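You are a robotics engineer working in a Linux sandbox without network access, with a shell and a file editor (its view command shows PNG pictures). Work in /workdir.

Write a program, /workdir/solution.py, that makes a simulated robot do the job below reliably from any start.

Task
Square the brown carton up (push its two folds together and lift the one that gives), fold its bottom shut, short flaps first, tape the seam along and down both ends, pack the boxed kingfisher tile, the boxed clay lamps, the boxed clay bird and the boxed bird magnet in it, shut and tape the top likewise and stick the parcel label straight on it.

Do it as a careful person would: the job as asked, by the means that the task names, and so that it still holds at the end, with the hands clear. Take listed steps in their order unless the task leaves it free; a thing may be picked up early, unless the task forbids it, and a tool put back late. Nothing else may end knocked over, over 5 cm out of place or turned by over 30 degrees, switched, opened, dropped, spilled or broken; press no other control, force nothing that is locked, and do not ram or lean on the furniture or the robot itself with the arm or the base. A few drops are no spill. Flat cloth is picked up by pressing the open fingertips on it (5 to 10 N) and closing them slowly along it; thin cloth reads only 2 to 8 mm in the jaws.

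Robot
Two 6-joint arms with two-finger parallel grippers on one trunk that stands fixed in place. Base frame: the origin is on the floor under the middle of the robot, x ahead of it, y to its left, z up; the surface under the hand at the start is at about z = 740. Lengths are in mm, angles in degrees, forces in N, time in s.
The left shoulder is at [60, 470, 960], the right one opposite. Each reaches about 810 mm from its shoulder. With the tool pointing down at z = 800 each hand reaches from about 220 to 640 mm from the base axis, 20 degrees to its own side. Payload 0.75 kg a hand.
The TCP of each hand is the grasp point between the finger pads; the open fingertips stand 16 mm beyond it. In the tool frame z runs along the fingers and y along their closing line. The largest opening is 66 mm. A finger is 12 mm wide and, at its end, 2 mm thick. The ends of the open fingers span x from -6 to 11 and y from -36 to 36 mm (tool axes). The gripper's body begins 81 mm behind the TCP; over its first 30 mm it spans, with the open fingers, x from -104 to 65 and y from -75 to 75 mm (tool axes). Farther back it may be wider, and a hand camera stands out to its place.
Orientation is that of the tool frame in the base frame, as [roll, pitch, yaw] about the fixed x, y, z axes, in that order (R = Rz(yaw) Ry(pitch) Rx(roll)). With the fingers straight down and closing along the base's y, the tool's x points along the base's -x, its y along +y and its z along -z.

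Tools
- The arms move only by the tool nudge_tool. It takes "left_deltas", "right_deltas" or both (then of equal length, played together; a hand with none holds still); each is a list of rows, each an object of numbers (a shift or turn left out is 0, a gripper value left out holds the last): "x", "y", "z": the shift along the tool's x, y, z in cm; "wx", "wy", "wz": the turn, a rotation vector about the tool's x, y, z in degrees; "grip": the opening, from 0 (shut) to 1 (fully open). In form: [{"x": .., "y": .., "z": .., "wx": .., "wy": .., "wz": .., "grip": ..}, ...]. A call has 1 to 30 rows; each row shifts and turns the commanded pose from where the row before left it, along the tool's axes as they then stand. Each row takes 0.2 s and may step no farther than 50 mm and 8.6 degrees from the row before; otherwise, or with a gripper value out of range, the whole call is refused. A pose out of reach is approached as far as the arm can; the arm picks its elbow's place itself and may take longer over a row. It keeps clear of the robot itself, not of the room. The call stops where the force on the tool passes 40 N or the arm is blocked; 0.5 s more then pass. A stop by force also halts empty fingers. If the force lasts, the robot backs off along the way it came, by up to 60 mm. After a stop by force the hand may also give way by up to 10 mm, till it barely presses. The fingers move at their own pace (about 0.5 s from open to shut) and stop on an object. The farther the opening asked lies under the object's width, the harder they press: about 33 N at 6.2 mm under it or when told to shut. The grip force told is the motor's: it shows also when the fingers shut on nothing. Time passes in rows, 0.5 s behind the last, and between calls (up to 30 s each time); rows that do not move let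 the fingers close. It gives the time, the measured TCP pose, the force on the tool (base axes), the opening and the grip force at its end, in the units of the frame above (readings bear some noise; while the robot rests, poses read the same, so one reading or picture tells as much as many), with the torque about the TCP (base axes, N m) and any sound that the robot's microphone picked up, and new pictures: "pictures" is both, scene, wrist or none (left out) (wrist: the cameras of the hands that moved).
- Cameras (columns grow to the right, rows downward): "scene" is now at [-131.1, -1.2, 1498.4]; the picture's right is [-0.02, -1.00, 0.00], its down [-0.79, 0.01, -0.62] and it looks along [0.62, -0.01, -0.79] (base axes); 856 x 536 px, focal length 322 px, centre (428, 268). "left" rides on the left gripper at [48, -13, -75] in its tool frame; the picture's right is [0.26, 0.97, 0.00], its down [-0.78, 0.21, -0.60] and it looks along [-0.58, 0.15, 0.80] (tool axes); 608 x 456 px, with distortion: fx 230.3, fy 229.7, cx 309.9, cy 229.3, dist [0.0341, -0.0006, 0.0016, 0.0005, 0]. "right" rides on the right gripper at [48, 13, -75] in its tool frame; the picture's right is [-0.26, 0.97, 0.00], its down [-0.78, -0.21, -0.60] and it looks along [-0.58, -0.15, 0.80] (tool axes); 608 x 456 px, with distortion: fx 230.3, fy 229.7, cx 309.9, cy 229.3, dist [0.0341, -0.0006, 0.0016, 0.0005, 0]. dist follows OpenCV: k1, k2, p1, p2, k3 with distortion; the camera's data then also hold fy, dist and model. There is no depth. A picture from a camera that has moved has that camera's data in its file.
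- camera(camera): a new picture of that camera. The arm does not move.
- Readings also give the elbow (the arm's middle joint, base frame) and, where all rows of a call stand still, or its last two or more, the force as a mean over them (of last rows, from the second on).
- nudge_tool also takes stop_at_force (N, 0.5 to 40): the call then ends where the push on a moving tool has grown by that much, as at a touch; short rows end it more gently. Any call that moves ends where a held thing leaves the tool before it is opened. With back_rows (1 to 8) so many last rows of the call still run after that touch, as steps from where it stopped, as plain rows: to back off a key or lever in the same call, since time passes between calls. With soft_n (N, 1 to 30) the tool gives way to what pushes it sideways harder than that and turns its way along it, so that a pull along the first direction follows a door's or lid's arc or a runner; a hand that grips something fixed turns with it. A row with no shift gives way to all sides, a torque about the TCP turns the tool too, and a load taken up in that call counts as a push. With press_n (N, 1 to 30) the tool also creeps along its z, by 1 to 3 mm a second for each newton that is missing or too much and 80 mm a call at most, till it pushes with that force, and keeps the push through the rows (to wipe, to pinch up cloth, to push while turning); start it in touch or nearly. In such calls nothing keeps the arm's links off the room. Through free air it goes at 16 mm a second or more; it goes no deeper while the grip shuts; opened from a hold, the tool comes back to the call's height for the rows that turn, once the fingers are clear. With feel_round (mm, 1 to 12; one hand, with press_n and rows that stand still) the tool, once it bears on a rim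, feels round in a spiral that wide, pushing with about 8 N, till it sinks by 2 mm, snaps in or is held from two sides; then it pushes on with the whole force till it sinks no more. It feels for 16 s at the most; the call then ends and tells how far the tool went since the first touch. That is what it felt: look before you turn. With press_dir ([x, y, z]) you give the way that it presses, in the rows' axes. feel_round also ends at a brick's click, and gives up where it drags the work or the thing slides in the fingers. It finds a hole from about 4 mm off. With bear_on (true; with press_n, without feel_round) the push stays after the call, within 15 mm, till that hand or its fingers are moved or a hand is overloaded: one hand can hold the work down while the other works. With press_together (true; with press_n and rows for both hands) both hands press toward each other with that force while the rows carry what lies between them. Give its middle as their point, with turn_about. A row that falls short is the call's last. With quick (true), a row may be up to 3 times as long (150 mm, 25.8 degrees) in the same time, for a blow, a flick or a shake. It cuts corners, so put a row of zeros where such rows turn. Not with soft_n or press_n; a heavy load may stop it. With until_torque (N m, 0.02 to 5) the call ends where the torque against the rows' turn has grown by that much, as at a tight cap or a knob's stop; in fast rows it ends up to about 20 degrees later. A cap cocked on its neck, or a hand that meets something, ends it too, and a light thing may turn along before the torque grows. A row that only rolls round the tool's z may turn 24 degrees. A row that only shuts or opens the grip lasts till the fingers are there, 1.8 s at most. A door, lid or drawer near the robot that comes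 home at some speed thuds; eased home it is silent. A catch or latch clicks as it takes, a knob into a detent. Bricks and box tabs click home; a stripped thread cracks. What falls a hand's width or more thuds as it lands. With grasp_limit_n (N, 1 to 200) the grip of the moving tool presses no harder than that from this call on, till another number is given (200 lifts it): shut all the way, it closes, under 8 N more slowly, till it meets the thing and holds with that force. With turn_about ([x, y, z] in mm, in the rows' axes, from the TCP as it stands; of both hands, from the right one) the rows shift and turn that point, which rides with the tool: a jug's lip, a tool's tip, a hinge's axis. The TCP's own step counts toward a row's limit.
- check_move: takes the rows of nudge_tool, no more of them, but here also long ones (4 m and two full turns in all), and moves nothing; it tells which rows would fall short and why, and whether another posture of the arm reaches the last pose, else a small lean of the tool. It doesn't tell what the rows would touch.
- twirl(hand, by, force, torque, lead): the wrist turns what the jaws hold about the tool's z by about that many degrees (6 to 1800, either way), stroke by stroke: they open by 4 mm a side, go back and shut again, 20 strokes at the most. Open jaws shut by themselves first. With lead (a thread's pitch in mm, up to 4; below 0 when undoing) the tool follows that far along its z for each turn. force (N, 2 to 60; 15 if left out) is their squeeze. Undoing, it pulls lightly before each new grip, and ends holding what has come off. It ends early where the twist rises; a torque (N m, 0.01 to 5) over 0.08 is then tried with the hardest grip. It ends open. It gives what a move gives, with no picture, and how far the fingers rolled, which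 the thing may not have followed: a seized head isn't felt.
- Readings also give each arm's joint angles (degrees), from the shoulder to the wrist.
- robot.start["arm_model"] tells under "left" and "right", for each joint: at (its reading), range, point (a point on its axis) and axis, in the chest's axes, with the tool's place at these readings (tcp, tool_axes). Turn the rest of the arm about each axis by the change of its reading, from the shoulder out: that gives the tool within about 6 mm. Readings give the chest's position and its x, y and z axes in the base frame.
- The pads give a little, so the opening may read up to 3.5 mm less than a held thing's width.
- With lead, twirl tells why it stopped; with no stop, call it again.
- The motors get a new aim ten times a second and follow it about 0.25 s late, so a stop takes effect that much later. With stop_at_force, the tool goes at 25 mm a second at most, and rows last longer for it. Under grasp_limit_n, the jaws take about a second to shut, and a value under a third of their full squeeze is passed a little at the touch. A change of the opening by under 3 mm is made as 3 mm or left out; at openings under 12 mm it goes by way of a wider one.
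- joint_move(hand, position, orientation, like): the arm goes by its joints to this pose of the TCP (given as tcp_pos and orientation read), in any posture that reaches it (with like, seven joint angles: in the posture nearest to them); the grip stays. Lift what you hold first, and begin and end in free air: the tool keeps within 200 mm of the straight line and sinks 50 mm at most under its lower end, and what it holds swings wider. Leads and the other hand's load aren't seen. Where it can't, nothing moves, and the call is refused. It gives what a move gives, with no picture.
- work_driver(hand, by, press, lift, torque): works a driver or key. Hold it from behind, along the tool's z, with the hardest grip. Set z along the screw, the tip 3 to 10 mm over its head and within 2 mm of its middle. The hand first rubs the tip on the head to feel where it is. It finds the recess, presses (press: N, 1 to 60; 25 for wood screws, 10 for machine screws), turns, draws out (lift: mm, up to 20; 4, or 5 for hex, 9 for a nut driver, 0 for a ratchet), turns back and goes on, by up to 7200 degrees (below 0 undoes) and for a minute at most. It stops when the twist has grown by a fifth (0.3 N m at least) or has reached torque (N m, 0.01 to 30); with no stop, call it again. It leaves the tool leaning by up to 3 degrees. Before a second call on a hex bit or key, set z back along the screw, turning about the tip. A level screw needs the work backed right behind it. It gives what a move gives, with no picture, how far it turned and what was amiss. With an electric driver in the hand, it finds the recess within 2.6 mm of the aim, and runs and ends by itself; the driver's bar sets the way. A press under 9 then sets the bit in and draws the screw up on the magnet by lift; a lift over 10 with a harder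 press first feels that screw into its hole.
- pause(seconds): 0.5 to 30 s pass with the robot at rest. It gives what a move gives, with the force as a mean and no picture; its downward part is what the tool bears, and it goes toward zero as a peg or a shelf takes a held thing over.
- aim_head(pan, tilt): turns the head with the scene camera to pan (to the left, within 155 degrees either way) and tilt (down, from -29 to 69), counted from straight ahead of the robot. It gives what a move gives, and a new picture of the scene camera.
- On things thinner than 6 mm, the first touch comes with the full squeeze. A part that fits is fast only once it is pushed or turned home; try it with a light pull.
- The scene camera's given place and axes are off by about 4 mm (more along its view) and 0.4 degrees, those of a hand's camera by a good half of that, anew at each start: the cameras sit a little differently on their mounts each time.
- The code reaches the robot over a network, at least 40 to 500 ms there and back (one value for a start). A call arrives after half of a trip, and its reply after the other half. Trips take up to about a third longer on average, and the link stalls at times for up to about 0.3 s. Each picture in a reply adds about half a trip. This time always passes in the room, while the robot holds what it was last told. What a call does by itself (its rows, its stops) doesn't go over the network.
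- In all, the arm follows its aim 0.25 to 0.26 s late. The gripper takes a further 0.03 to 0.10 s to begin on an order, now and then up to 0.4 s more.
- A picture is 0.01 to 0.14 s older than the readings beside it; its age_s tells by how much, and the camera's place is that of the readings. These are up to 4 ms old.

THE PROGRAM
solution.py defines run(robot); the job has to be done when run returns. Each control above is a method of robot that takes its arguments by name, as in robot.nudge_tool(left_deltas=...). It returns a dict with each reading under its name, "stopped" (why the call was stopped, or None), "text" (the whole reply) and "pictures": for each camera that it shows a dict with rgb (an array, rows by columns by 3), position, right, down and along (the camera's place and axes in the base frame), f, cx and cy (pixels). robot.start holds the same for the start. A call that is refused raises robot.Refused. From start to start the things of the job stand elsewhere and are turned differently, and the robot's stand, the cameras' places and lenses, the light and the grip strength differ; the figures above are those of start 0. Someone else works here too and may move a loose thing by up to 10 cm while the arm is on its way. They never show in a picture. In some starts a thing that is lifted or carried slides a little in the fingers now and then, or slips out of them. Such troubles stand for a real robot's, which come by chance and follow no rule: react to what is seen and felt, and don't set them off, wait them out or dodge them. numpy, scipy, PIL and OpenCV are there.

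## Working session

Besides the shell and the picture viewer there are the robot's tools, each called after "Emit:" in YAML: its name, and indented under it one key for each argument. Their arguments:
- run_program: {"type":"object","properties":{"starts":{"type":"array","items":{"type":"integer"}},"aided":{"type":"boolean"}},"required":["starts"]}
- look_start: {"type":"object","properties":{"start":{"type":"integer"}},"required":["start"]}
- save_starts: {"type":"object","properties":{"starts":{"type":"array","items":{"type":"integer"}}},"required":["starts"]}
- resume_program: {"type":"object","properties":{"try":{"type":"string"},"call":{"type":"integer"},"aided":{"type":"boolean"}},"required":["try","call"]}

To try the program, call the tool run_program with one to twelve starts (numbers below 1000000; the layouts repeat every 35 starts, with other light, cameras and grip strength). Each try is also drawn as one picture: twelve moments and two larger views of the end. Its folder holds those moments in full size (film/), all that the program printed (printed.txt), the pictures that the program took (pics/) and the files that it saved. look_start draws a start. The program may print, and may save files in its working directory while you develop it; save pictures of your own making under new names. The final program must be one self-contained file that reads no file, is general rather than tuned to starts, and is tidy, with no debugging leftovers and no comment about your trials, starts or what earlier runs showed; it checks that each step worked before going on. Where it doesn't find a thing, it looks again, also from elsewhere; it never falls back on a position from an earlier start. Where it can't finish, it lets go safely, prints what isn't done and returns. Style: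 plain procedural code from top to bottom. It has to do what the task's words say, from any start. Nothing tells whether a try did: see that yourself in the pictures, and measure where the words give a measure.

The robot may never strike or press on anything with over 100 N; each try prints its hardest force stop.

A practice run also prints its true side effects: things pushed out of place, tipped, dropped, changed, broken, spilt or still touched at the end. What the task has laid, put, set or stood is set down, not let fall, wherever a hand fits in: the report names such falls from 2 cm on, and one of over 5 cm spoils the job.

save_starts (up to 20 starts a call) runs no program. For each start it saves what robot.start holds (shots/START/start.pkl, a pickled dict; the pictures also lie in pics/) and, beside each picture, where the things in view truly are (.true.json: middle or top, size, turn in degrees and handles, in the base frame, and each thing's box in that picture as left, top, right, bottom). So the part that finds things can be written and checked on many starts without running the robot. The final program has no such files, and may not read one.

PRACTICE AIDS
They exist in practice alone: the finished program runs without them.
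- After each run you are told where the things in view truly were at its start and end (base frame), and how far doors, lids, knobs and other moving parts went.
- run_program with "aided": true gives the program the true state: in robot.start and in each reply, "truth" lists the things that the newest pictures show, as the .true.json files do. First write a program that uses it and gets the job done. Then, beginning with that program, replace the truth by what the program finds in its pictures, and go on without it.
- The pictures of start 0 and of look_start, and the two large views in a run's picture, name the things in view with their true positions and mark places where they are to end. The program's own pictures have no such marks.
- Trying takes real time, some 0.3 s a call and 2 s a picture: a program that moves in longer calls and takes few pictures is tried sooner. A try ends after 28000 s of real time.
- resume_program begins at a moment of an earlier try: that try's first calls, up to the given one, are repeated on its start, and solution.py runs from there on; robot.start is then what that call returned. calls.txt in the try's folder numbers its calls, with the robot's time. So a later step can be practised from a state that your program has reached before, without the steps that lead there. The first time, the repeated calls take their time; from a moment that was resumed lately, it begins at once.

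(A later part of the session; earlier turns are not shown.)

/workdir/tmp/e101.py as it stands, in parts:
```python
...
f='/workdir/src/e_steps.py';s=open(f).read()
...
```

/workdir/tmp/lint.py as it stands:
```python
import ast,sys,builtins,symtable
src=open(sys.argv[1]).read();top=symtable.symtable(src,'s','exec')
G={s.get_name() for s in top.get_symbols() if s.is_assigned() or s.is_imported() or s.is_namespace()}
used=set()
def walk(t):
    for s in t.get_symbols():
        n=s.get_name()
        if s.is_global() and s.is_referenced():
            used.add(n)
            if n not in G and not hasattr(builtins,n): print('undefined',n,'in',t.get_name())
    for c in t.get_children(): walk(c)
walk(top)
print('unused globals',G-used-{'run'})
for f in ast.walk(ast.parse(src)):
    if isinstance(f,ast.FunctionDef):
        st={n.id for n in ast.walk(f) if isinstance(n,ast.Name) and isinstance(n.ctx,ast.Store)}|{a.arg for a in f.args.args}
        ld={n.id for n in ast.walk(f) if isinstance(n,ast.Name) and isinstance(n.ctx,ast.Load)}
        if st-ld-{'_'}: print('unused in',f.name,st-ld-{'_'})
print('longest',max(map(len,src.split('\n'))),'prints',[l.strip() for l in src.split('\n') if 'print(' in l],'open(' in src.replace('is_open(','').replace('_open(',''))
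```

View /workdir/tmp/v115a.png

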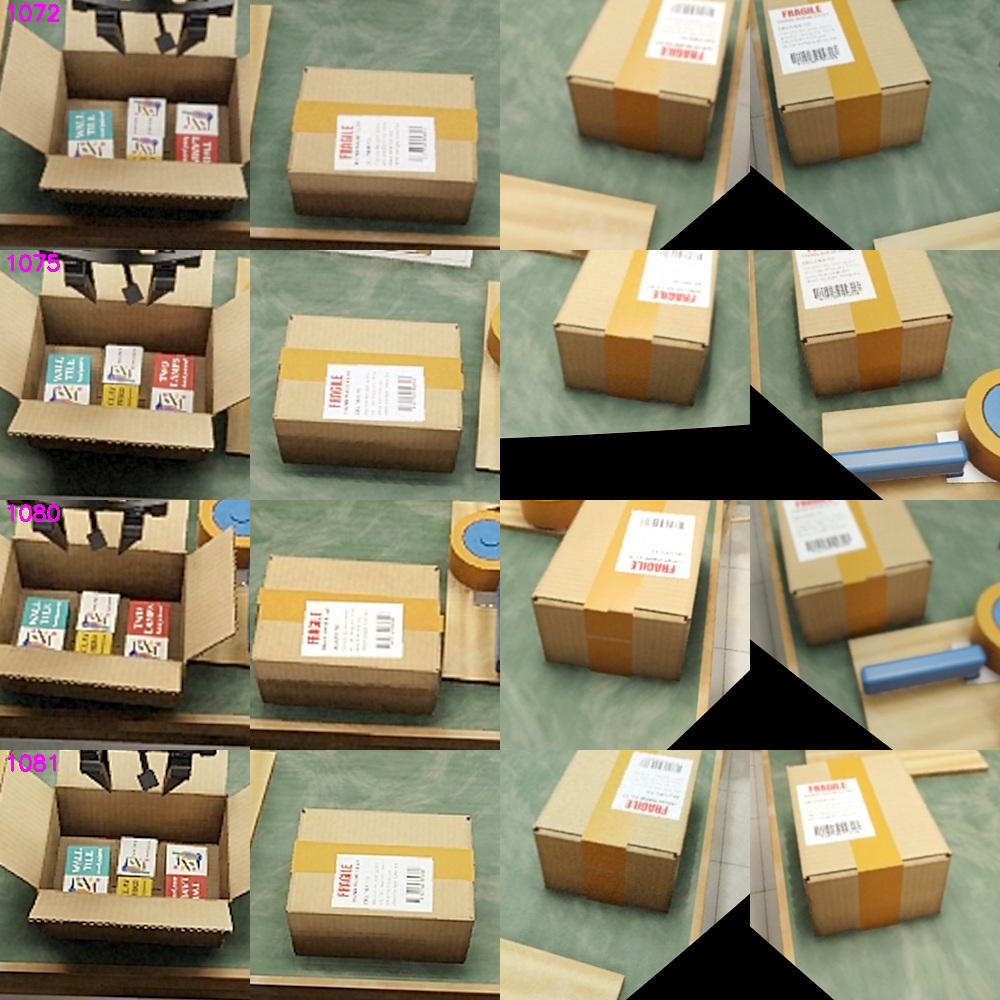

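View /workdir/tmp/v115b.png

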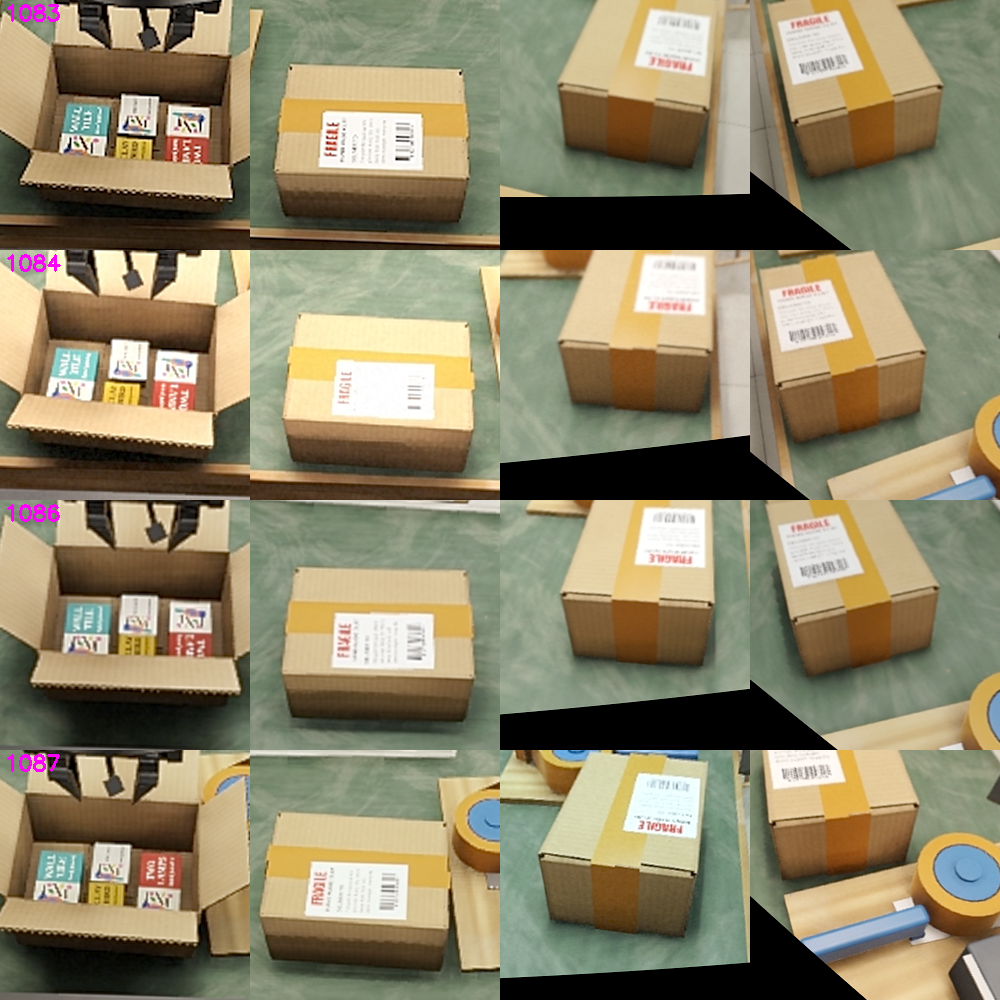

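View /workdir/tmp/v115c.png

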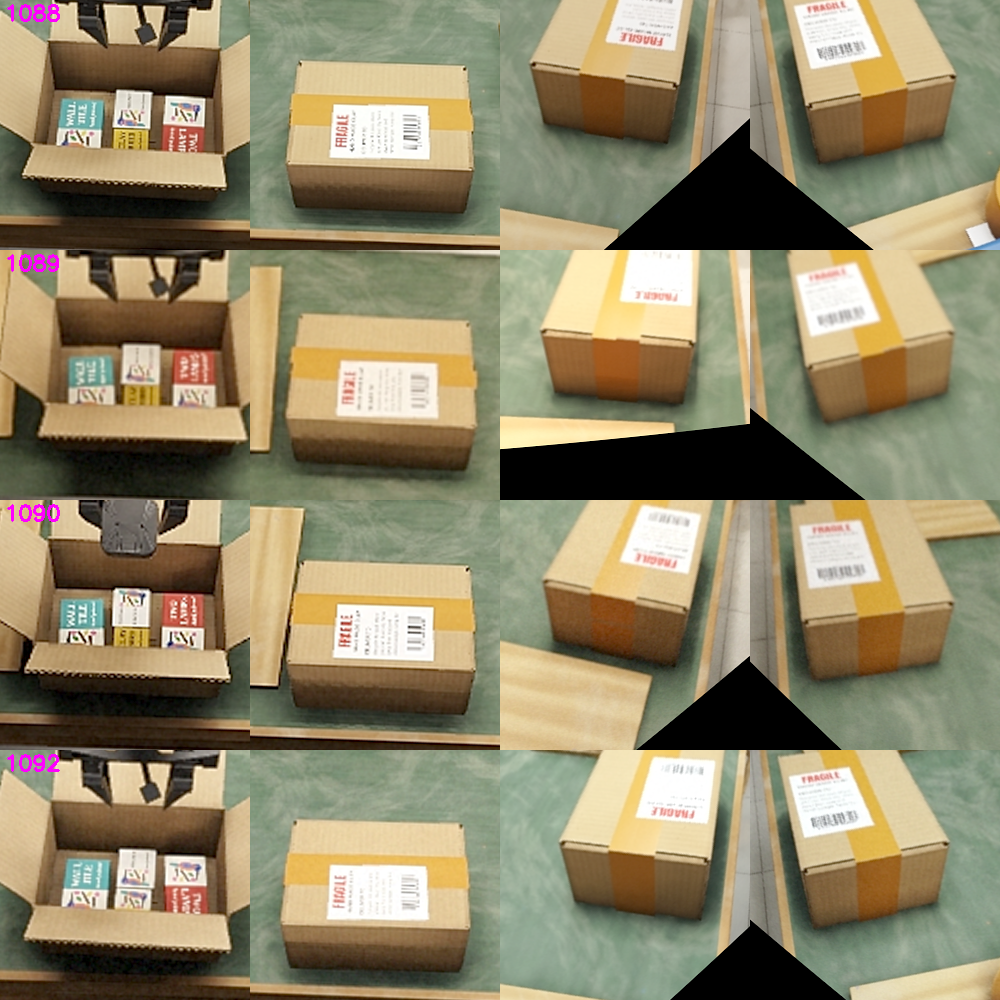

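```bash
cd /workdir && ls runs/115_start1080 runs/115_start1086 && for d in runs/115_*; do echo "$d calls $(wc -l < $d/calls.txt) scene pics $(ls $d/pics/*_scene.png | wc -l)"; done; head -5 runs/115_start1080/calls.txt; python tmp/lint.py solution.py; wc solution.py; grep -nE "open\(|imread|imwrite|truth|pickle|np\.load|np\.save" solution.py | head
cat > tmp/strip115.py <<'E'
import sys,glob,cv2,numpy as np
run=sys.argv[1];n=int(sys.argv[3]) if len(sys.argv)>3 else 48
S=sorted(glob.glob('/workdir/runs/%s/pics/*_scene.png'%run),key=lambda f:int(f.split('/')[-1].split('_')[0]))
idx=np.linspace(0,len(S)-1,n).round().astype(int)
T=[]
for i in idx:
    im=cv2.imread(S[i])[150:390,268:588];im=cv2.resize(im,(240,180),interpolation=cv2.INTER_AREA)
    cv2.putText(im,S[i].split('/')[-1].split('_')[0],(3,16),0,.55,(255,0,255),2);T.append(im)
cv2.imwrite(sys.argv[2],np.vstack([np.hstack(T[k:k+8]) for k in range(0,n,8)]))
E
python tmp/strip115.py 115_start1080 tmp/s1080.png 56; python tmp/strip115.py 115_start1086 tmp/s1086.png 56
```

```text
runs/115_start1080:
calls.txt
film
film.png
pics
printed.txt
solution.py

runs/115_start1086:
calls.txt
film
film.png
pics
printed.txt
solution.py
runs/115_start1072 calls 715 scene pics 90
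runs/115_start1075 calls 684 scene pics 87
runs/115_start1080 calls 1021 scene pics 133
runs/115_start1081 calls 665 scene pics 87
runs/115_start1083 calls 690 scene pics 87
runs/115_start1084 calls 691 scene pics 88
runs/115_start1086 calls 873 scene pics 115
runs/115_start1087 calls 690 scene pics 89
runs/115_start1088 calls 697 scene pics 89
runs/115_start1089 calls 697 scene pics 86
runs/115_start1090 calls 667 scene pics 83
runs/115_start1092 calls 674 scene pics 85
1 1.2 s aim_head
2 2.3 s joint_move
3 3.2 s joint_move
4 6.0 s nudge_tool
5 6.2 s camera
unused globals {'pack'}
longest 165 prints ['print("The", hand, "hand could not be cleared:", reason)', 'print("Stopped:", reason)', 'print("Not done:", ", ".join(NOW.flaws + undone))'] False
  2383  15196 112764 solution.py
```

View /workdir/tmp/s1080.png

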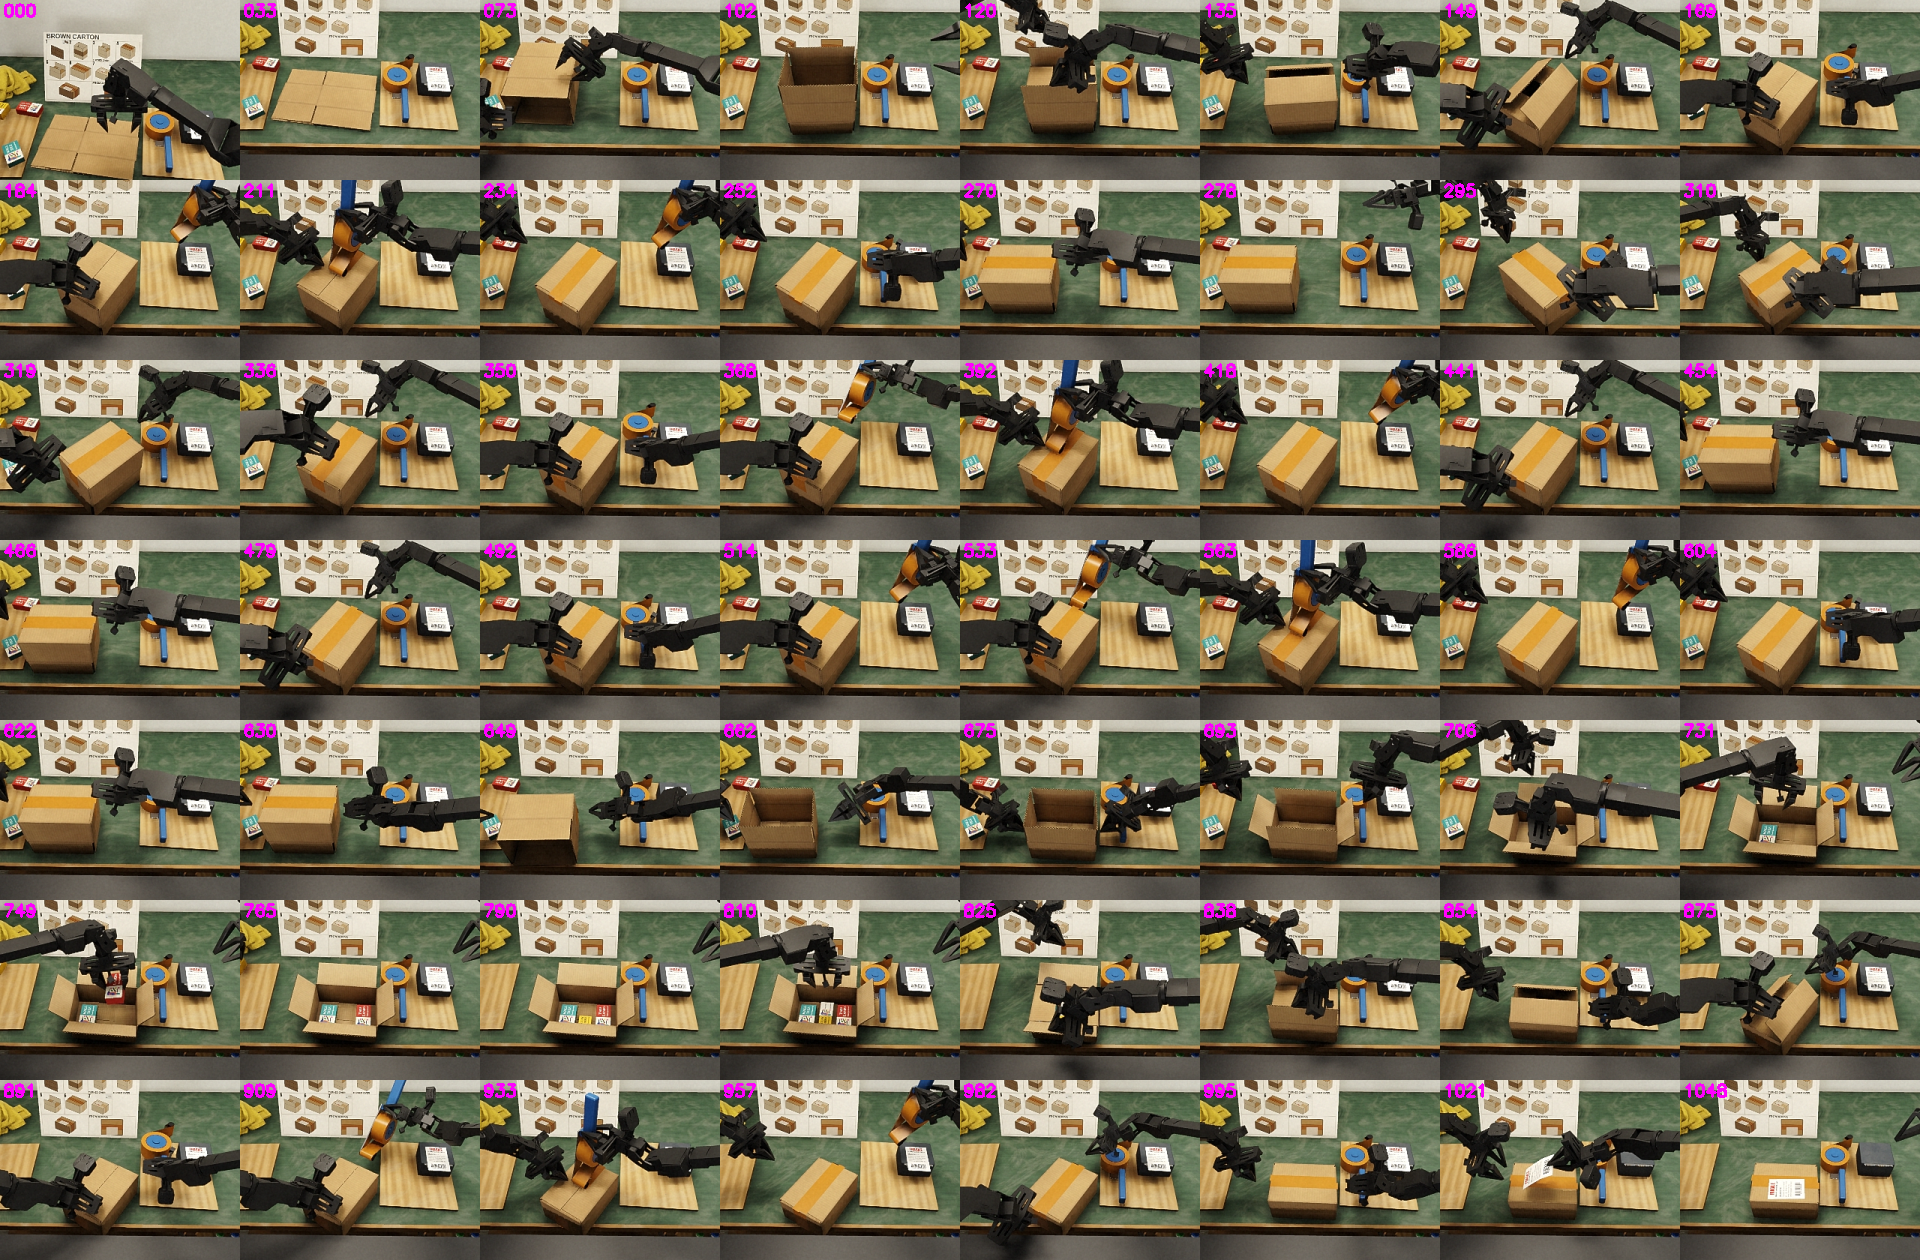

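View /workdir/tmp/s1086.png

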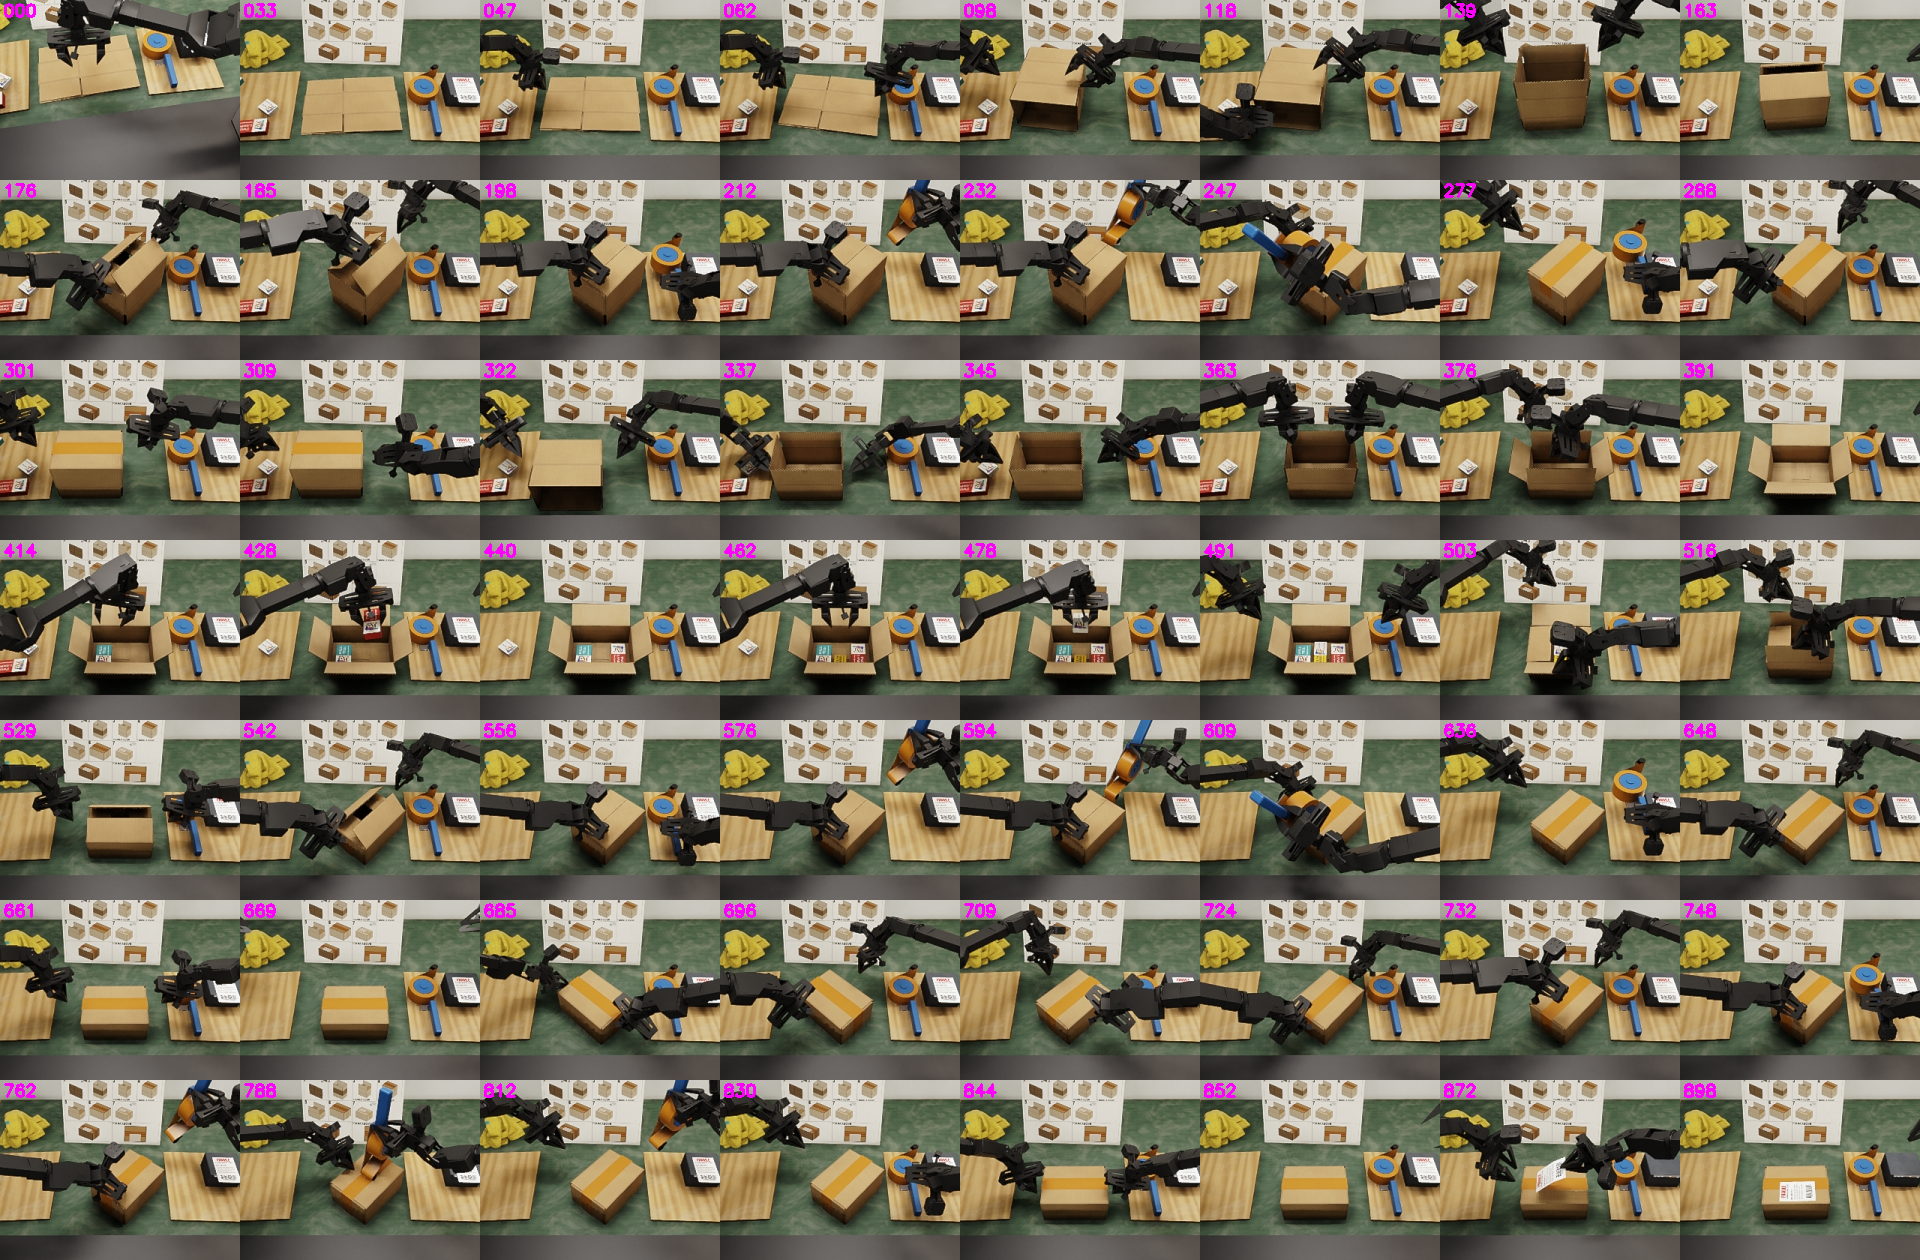

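```bash
cd /workdir && grep -n "\bpack\b" solution.py; sed -n '/^def run/,$p' solution.py; cmp solution.py runs/115_start1080/solution.py && echo "same as tried"
```

```text
1:"""Square up a flat carton, tape its bottom, pack four boxed goods, tape its top and label it.
2176:def pack(name):
2367:       + [("pack the boxed " + name, pack, name) for name in GOODS]
def run(robot):
    wake(robot)
    NOW.flaws, undone = [], [name for name, *_ in JOB]
    try:
        for name, *step in JOB:
            attempt(*step)
            undone.remove(name)
    except Exception as reason:  # whatever ends the job, the hands let go safely
        print("Stopped:", reason)
        let_go()
    if NOW.flaws + undone:
        print("Not done:", ", ".join(NOW.flaws + undone))
same as tried
```

```bash
cd /workdir && for r in 1080:255:285 1080:445:475 1080:610:632 1086:650:675 1086:835:856; do IFS=: read s a b <<<"$r"; echo "$r: $(ls runs/115_start$s/pics | grep -E '_(left|right).png' | awk -F_ -v a=$a -v b=$b '$1+0>=a && $1+0<=b' | tr '\n' ' ')"; done
cat > tmp/ends115.py <<'E'
import glob,cv2,numpy as np
rows=[]
for s,a,b in [(1080,255,285),(1080,445,475),(1080,610,632),(1086,650,675),(1086,835,856)]:
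    F=[f for f in glob.glob('/workdir/runs/115_start%d/pics/*.png'%s) if ('left' in f or 'right' in f) and a<=int(f.split('/')[-1].split('_')[0])<=b]
    F.sort(key=lambda f:int(f.split('/')[-1].split('_')[0]));T=[]
    for f in F[:4]:
        im=cv2.imread(f);im=(255*(im/255.)**0.7).astype('u1');im=cv2.resize(im[20:320,104:504],(400,300))
        cv2.putText(im,'%d %s'%(s,f.split('/')[-1][:-4]),(3,18),0,.6,(255,0,255),2);T.append(im)
    while len(T)<4:T.append(np.zeros((300,400,3),'u1'))
    rows.append(np.hstack(T))
cv2.imwrite('/workdir/tmp/ends115.png',np.vstack(rows))
E
python tmp/ends115.py
```

```text
1080:255:285: 258_left.png 259_right.png 267_left.png 268_right.png 271_left.png 272_right.png 275_left.png 276_right.png 279_left.png 280_right.png 283_left.png 284_right.png 
1080:445:475: 451_left.png 452_right.png 455_left.png 456_right.png 459_left.png 460_right.png 463_left.png 464_right.png 467_left.png 468_right.png 
1080:610:632: 610_left.png 611_right.png 619_left.png 620_right.png 623_left.png 624_right.png 627_left.png 628_right.png 631_left.png 632_right.png 
1086:650:675: 650_right.png 658_left.png 659_right.png 662_left.png 663_right.png 666_left.png 667_right.png 670_left.png 671_right.png 
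1086:835:856: 836_left.png 837_right.png 845_left.png 846_right.png 849_left.png 850_right.png 853_left.png 854_right.png 
```

View /workdir/tmp/ends115.png

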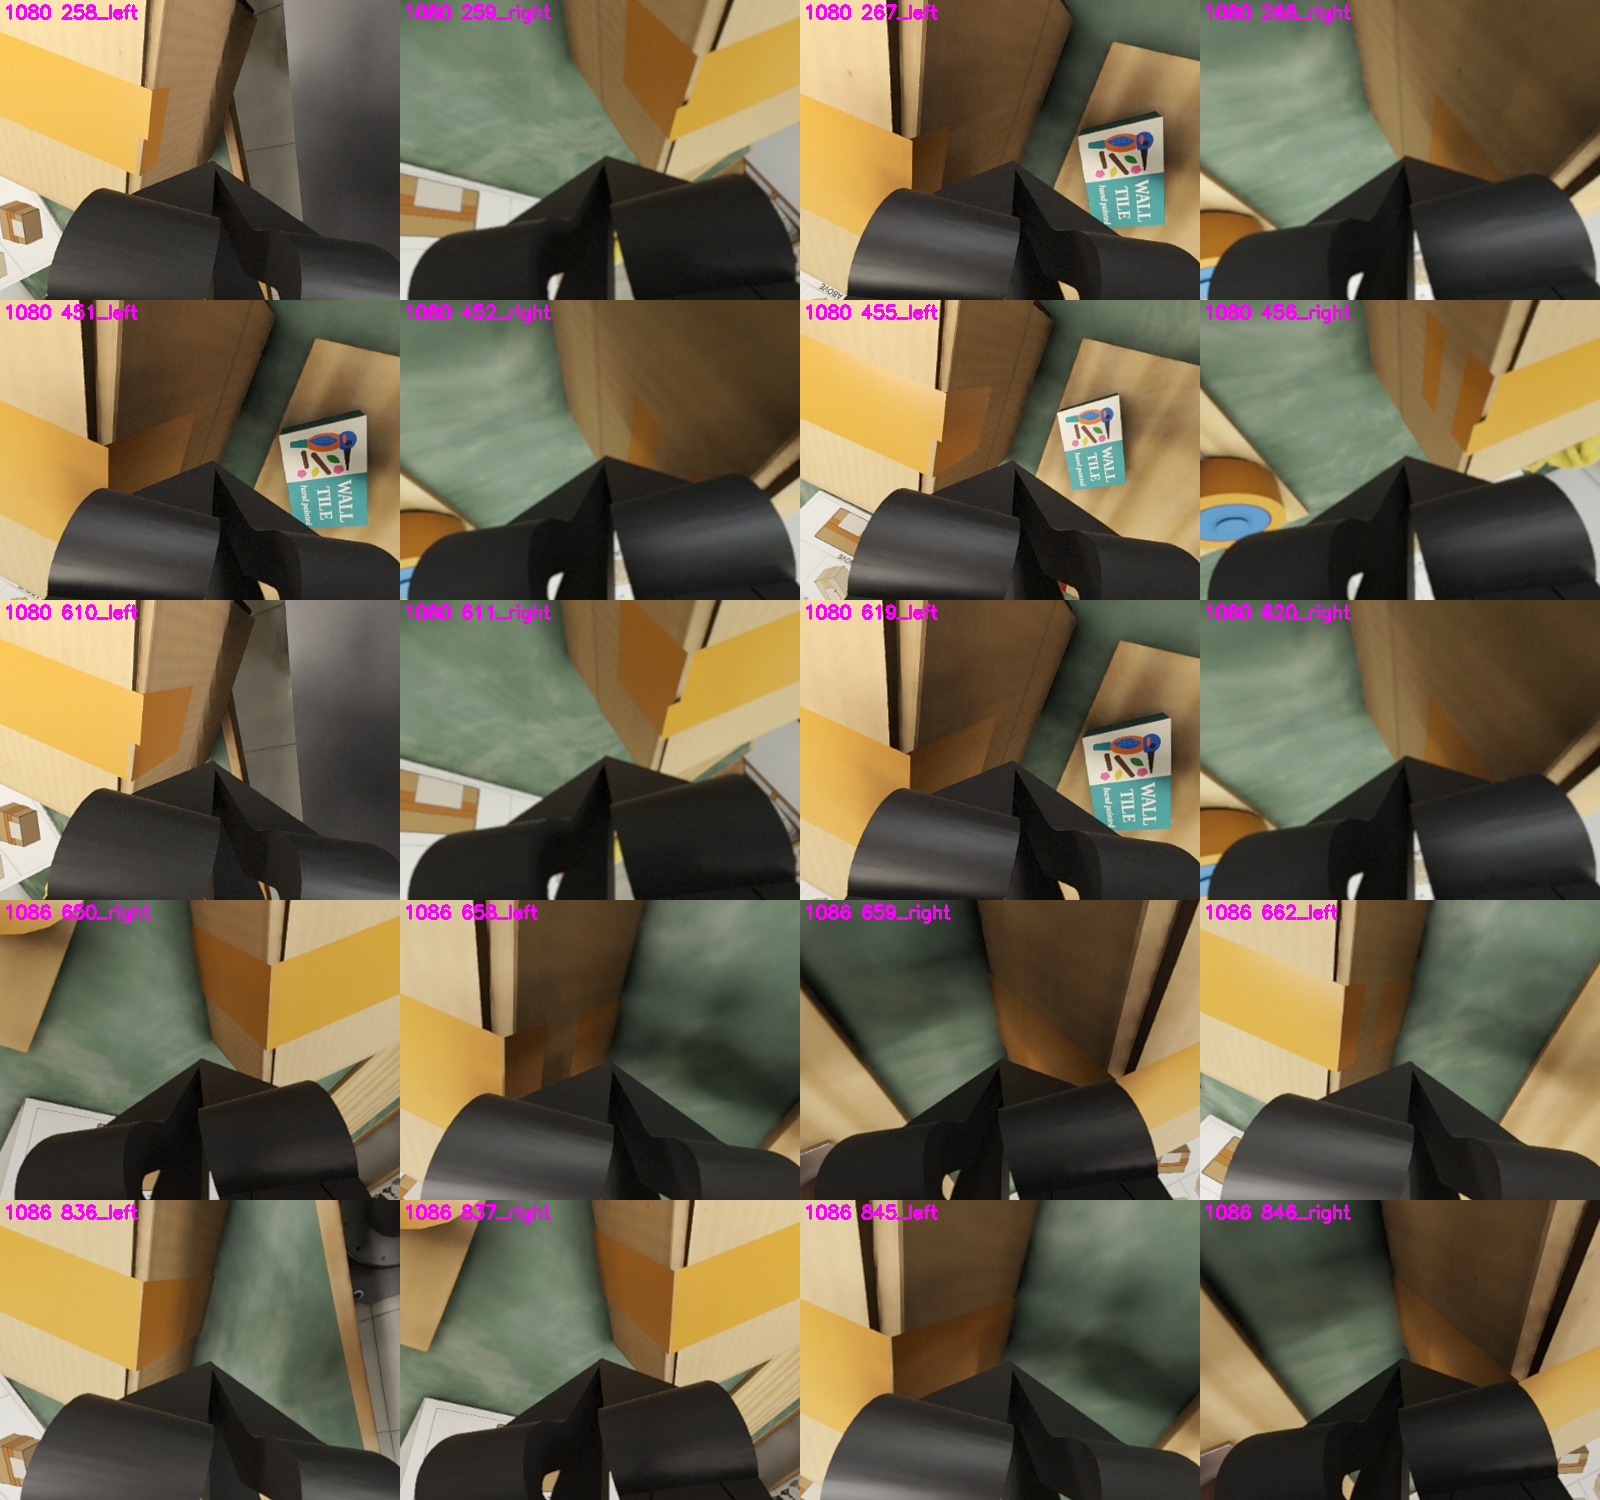

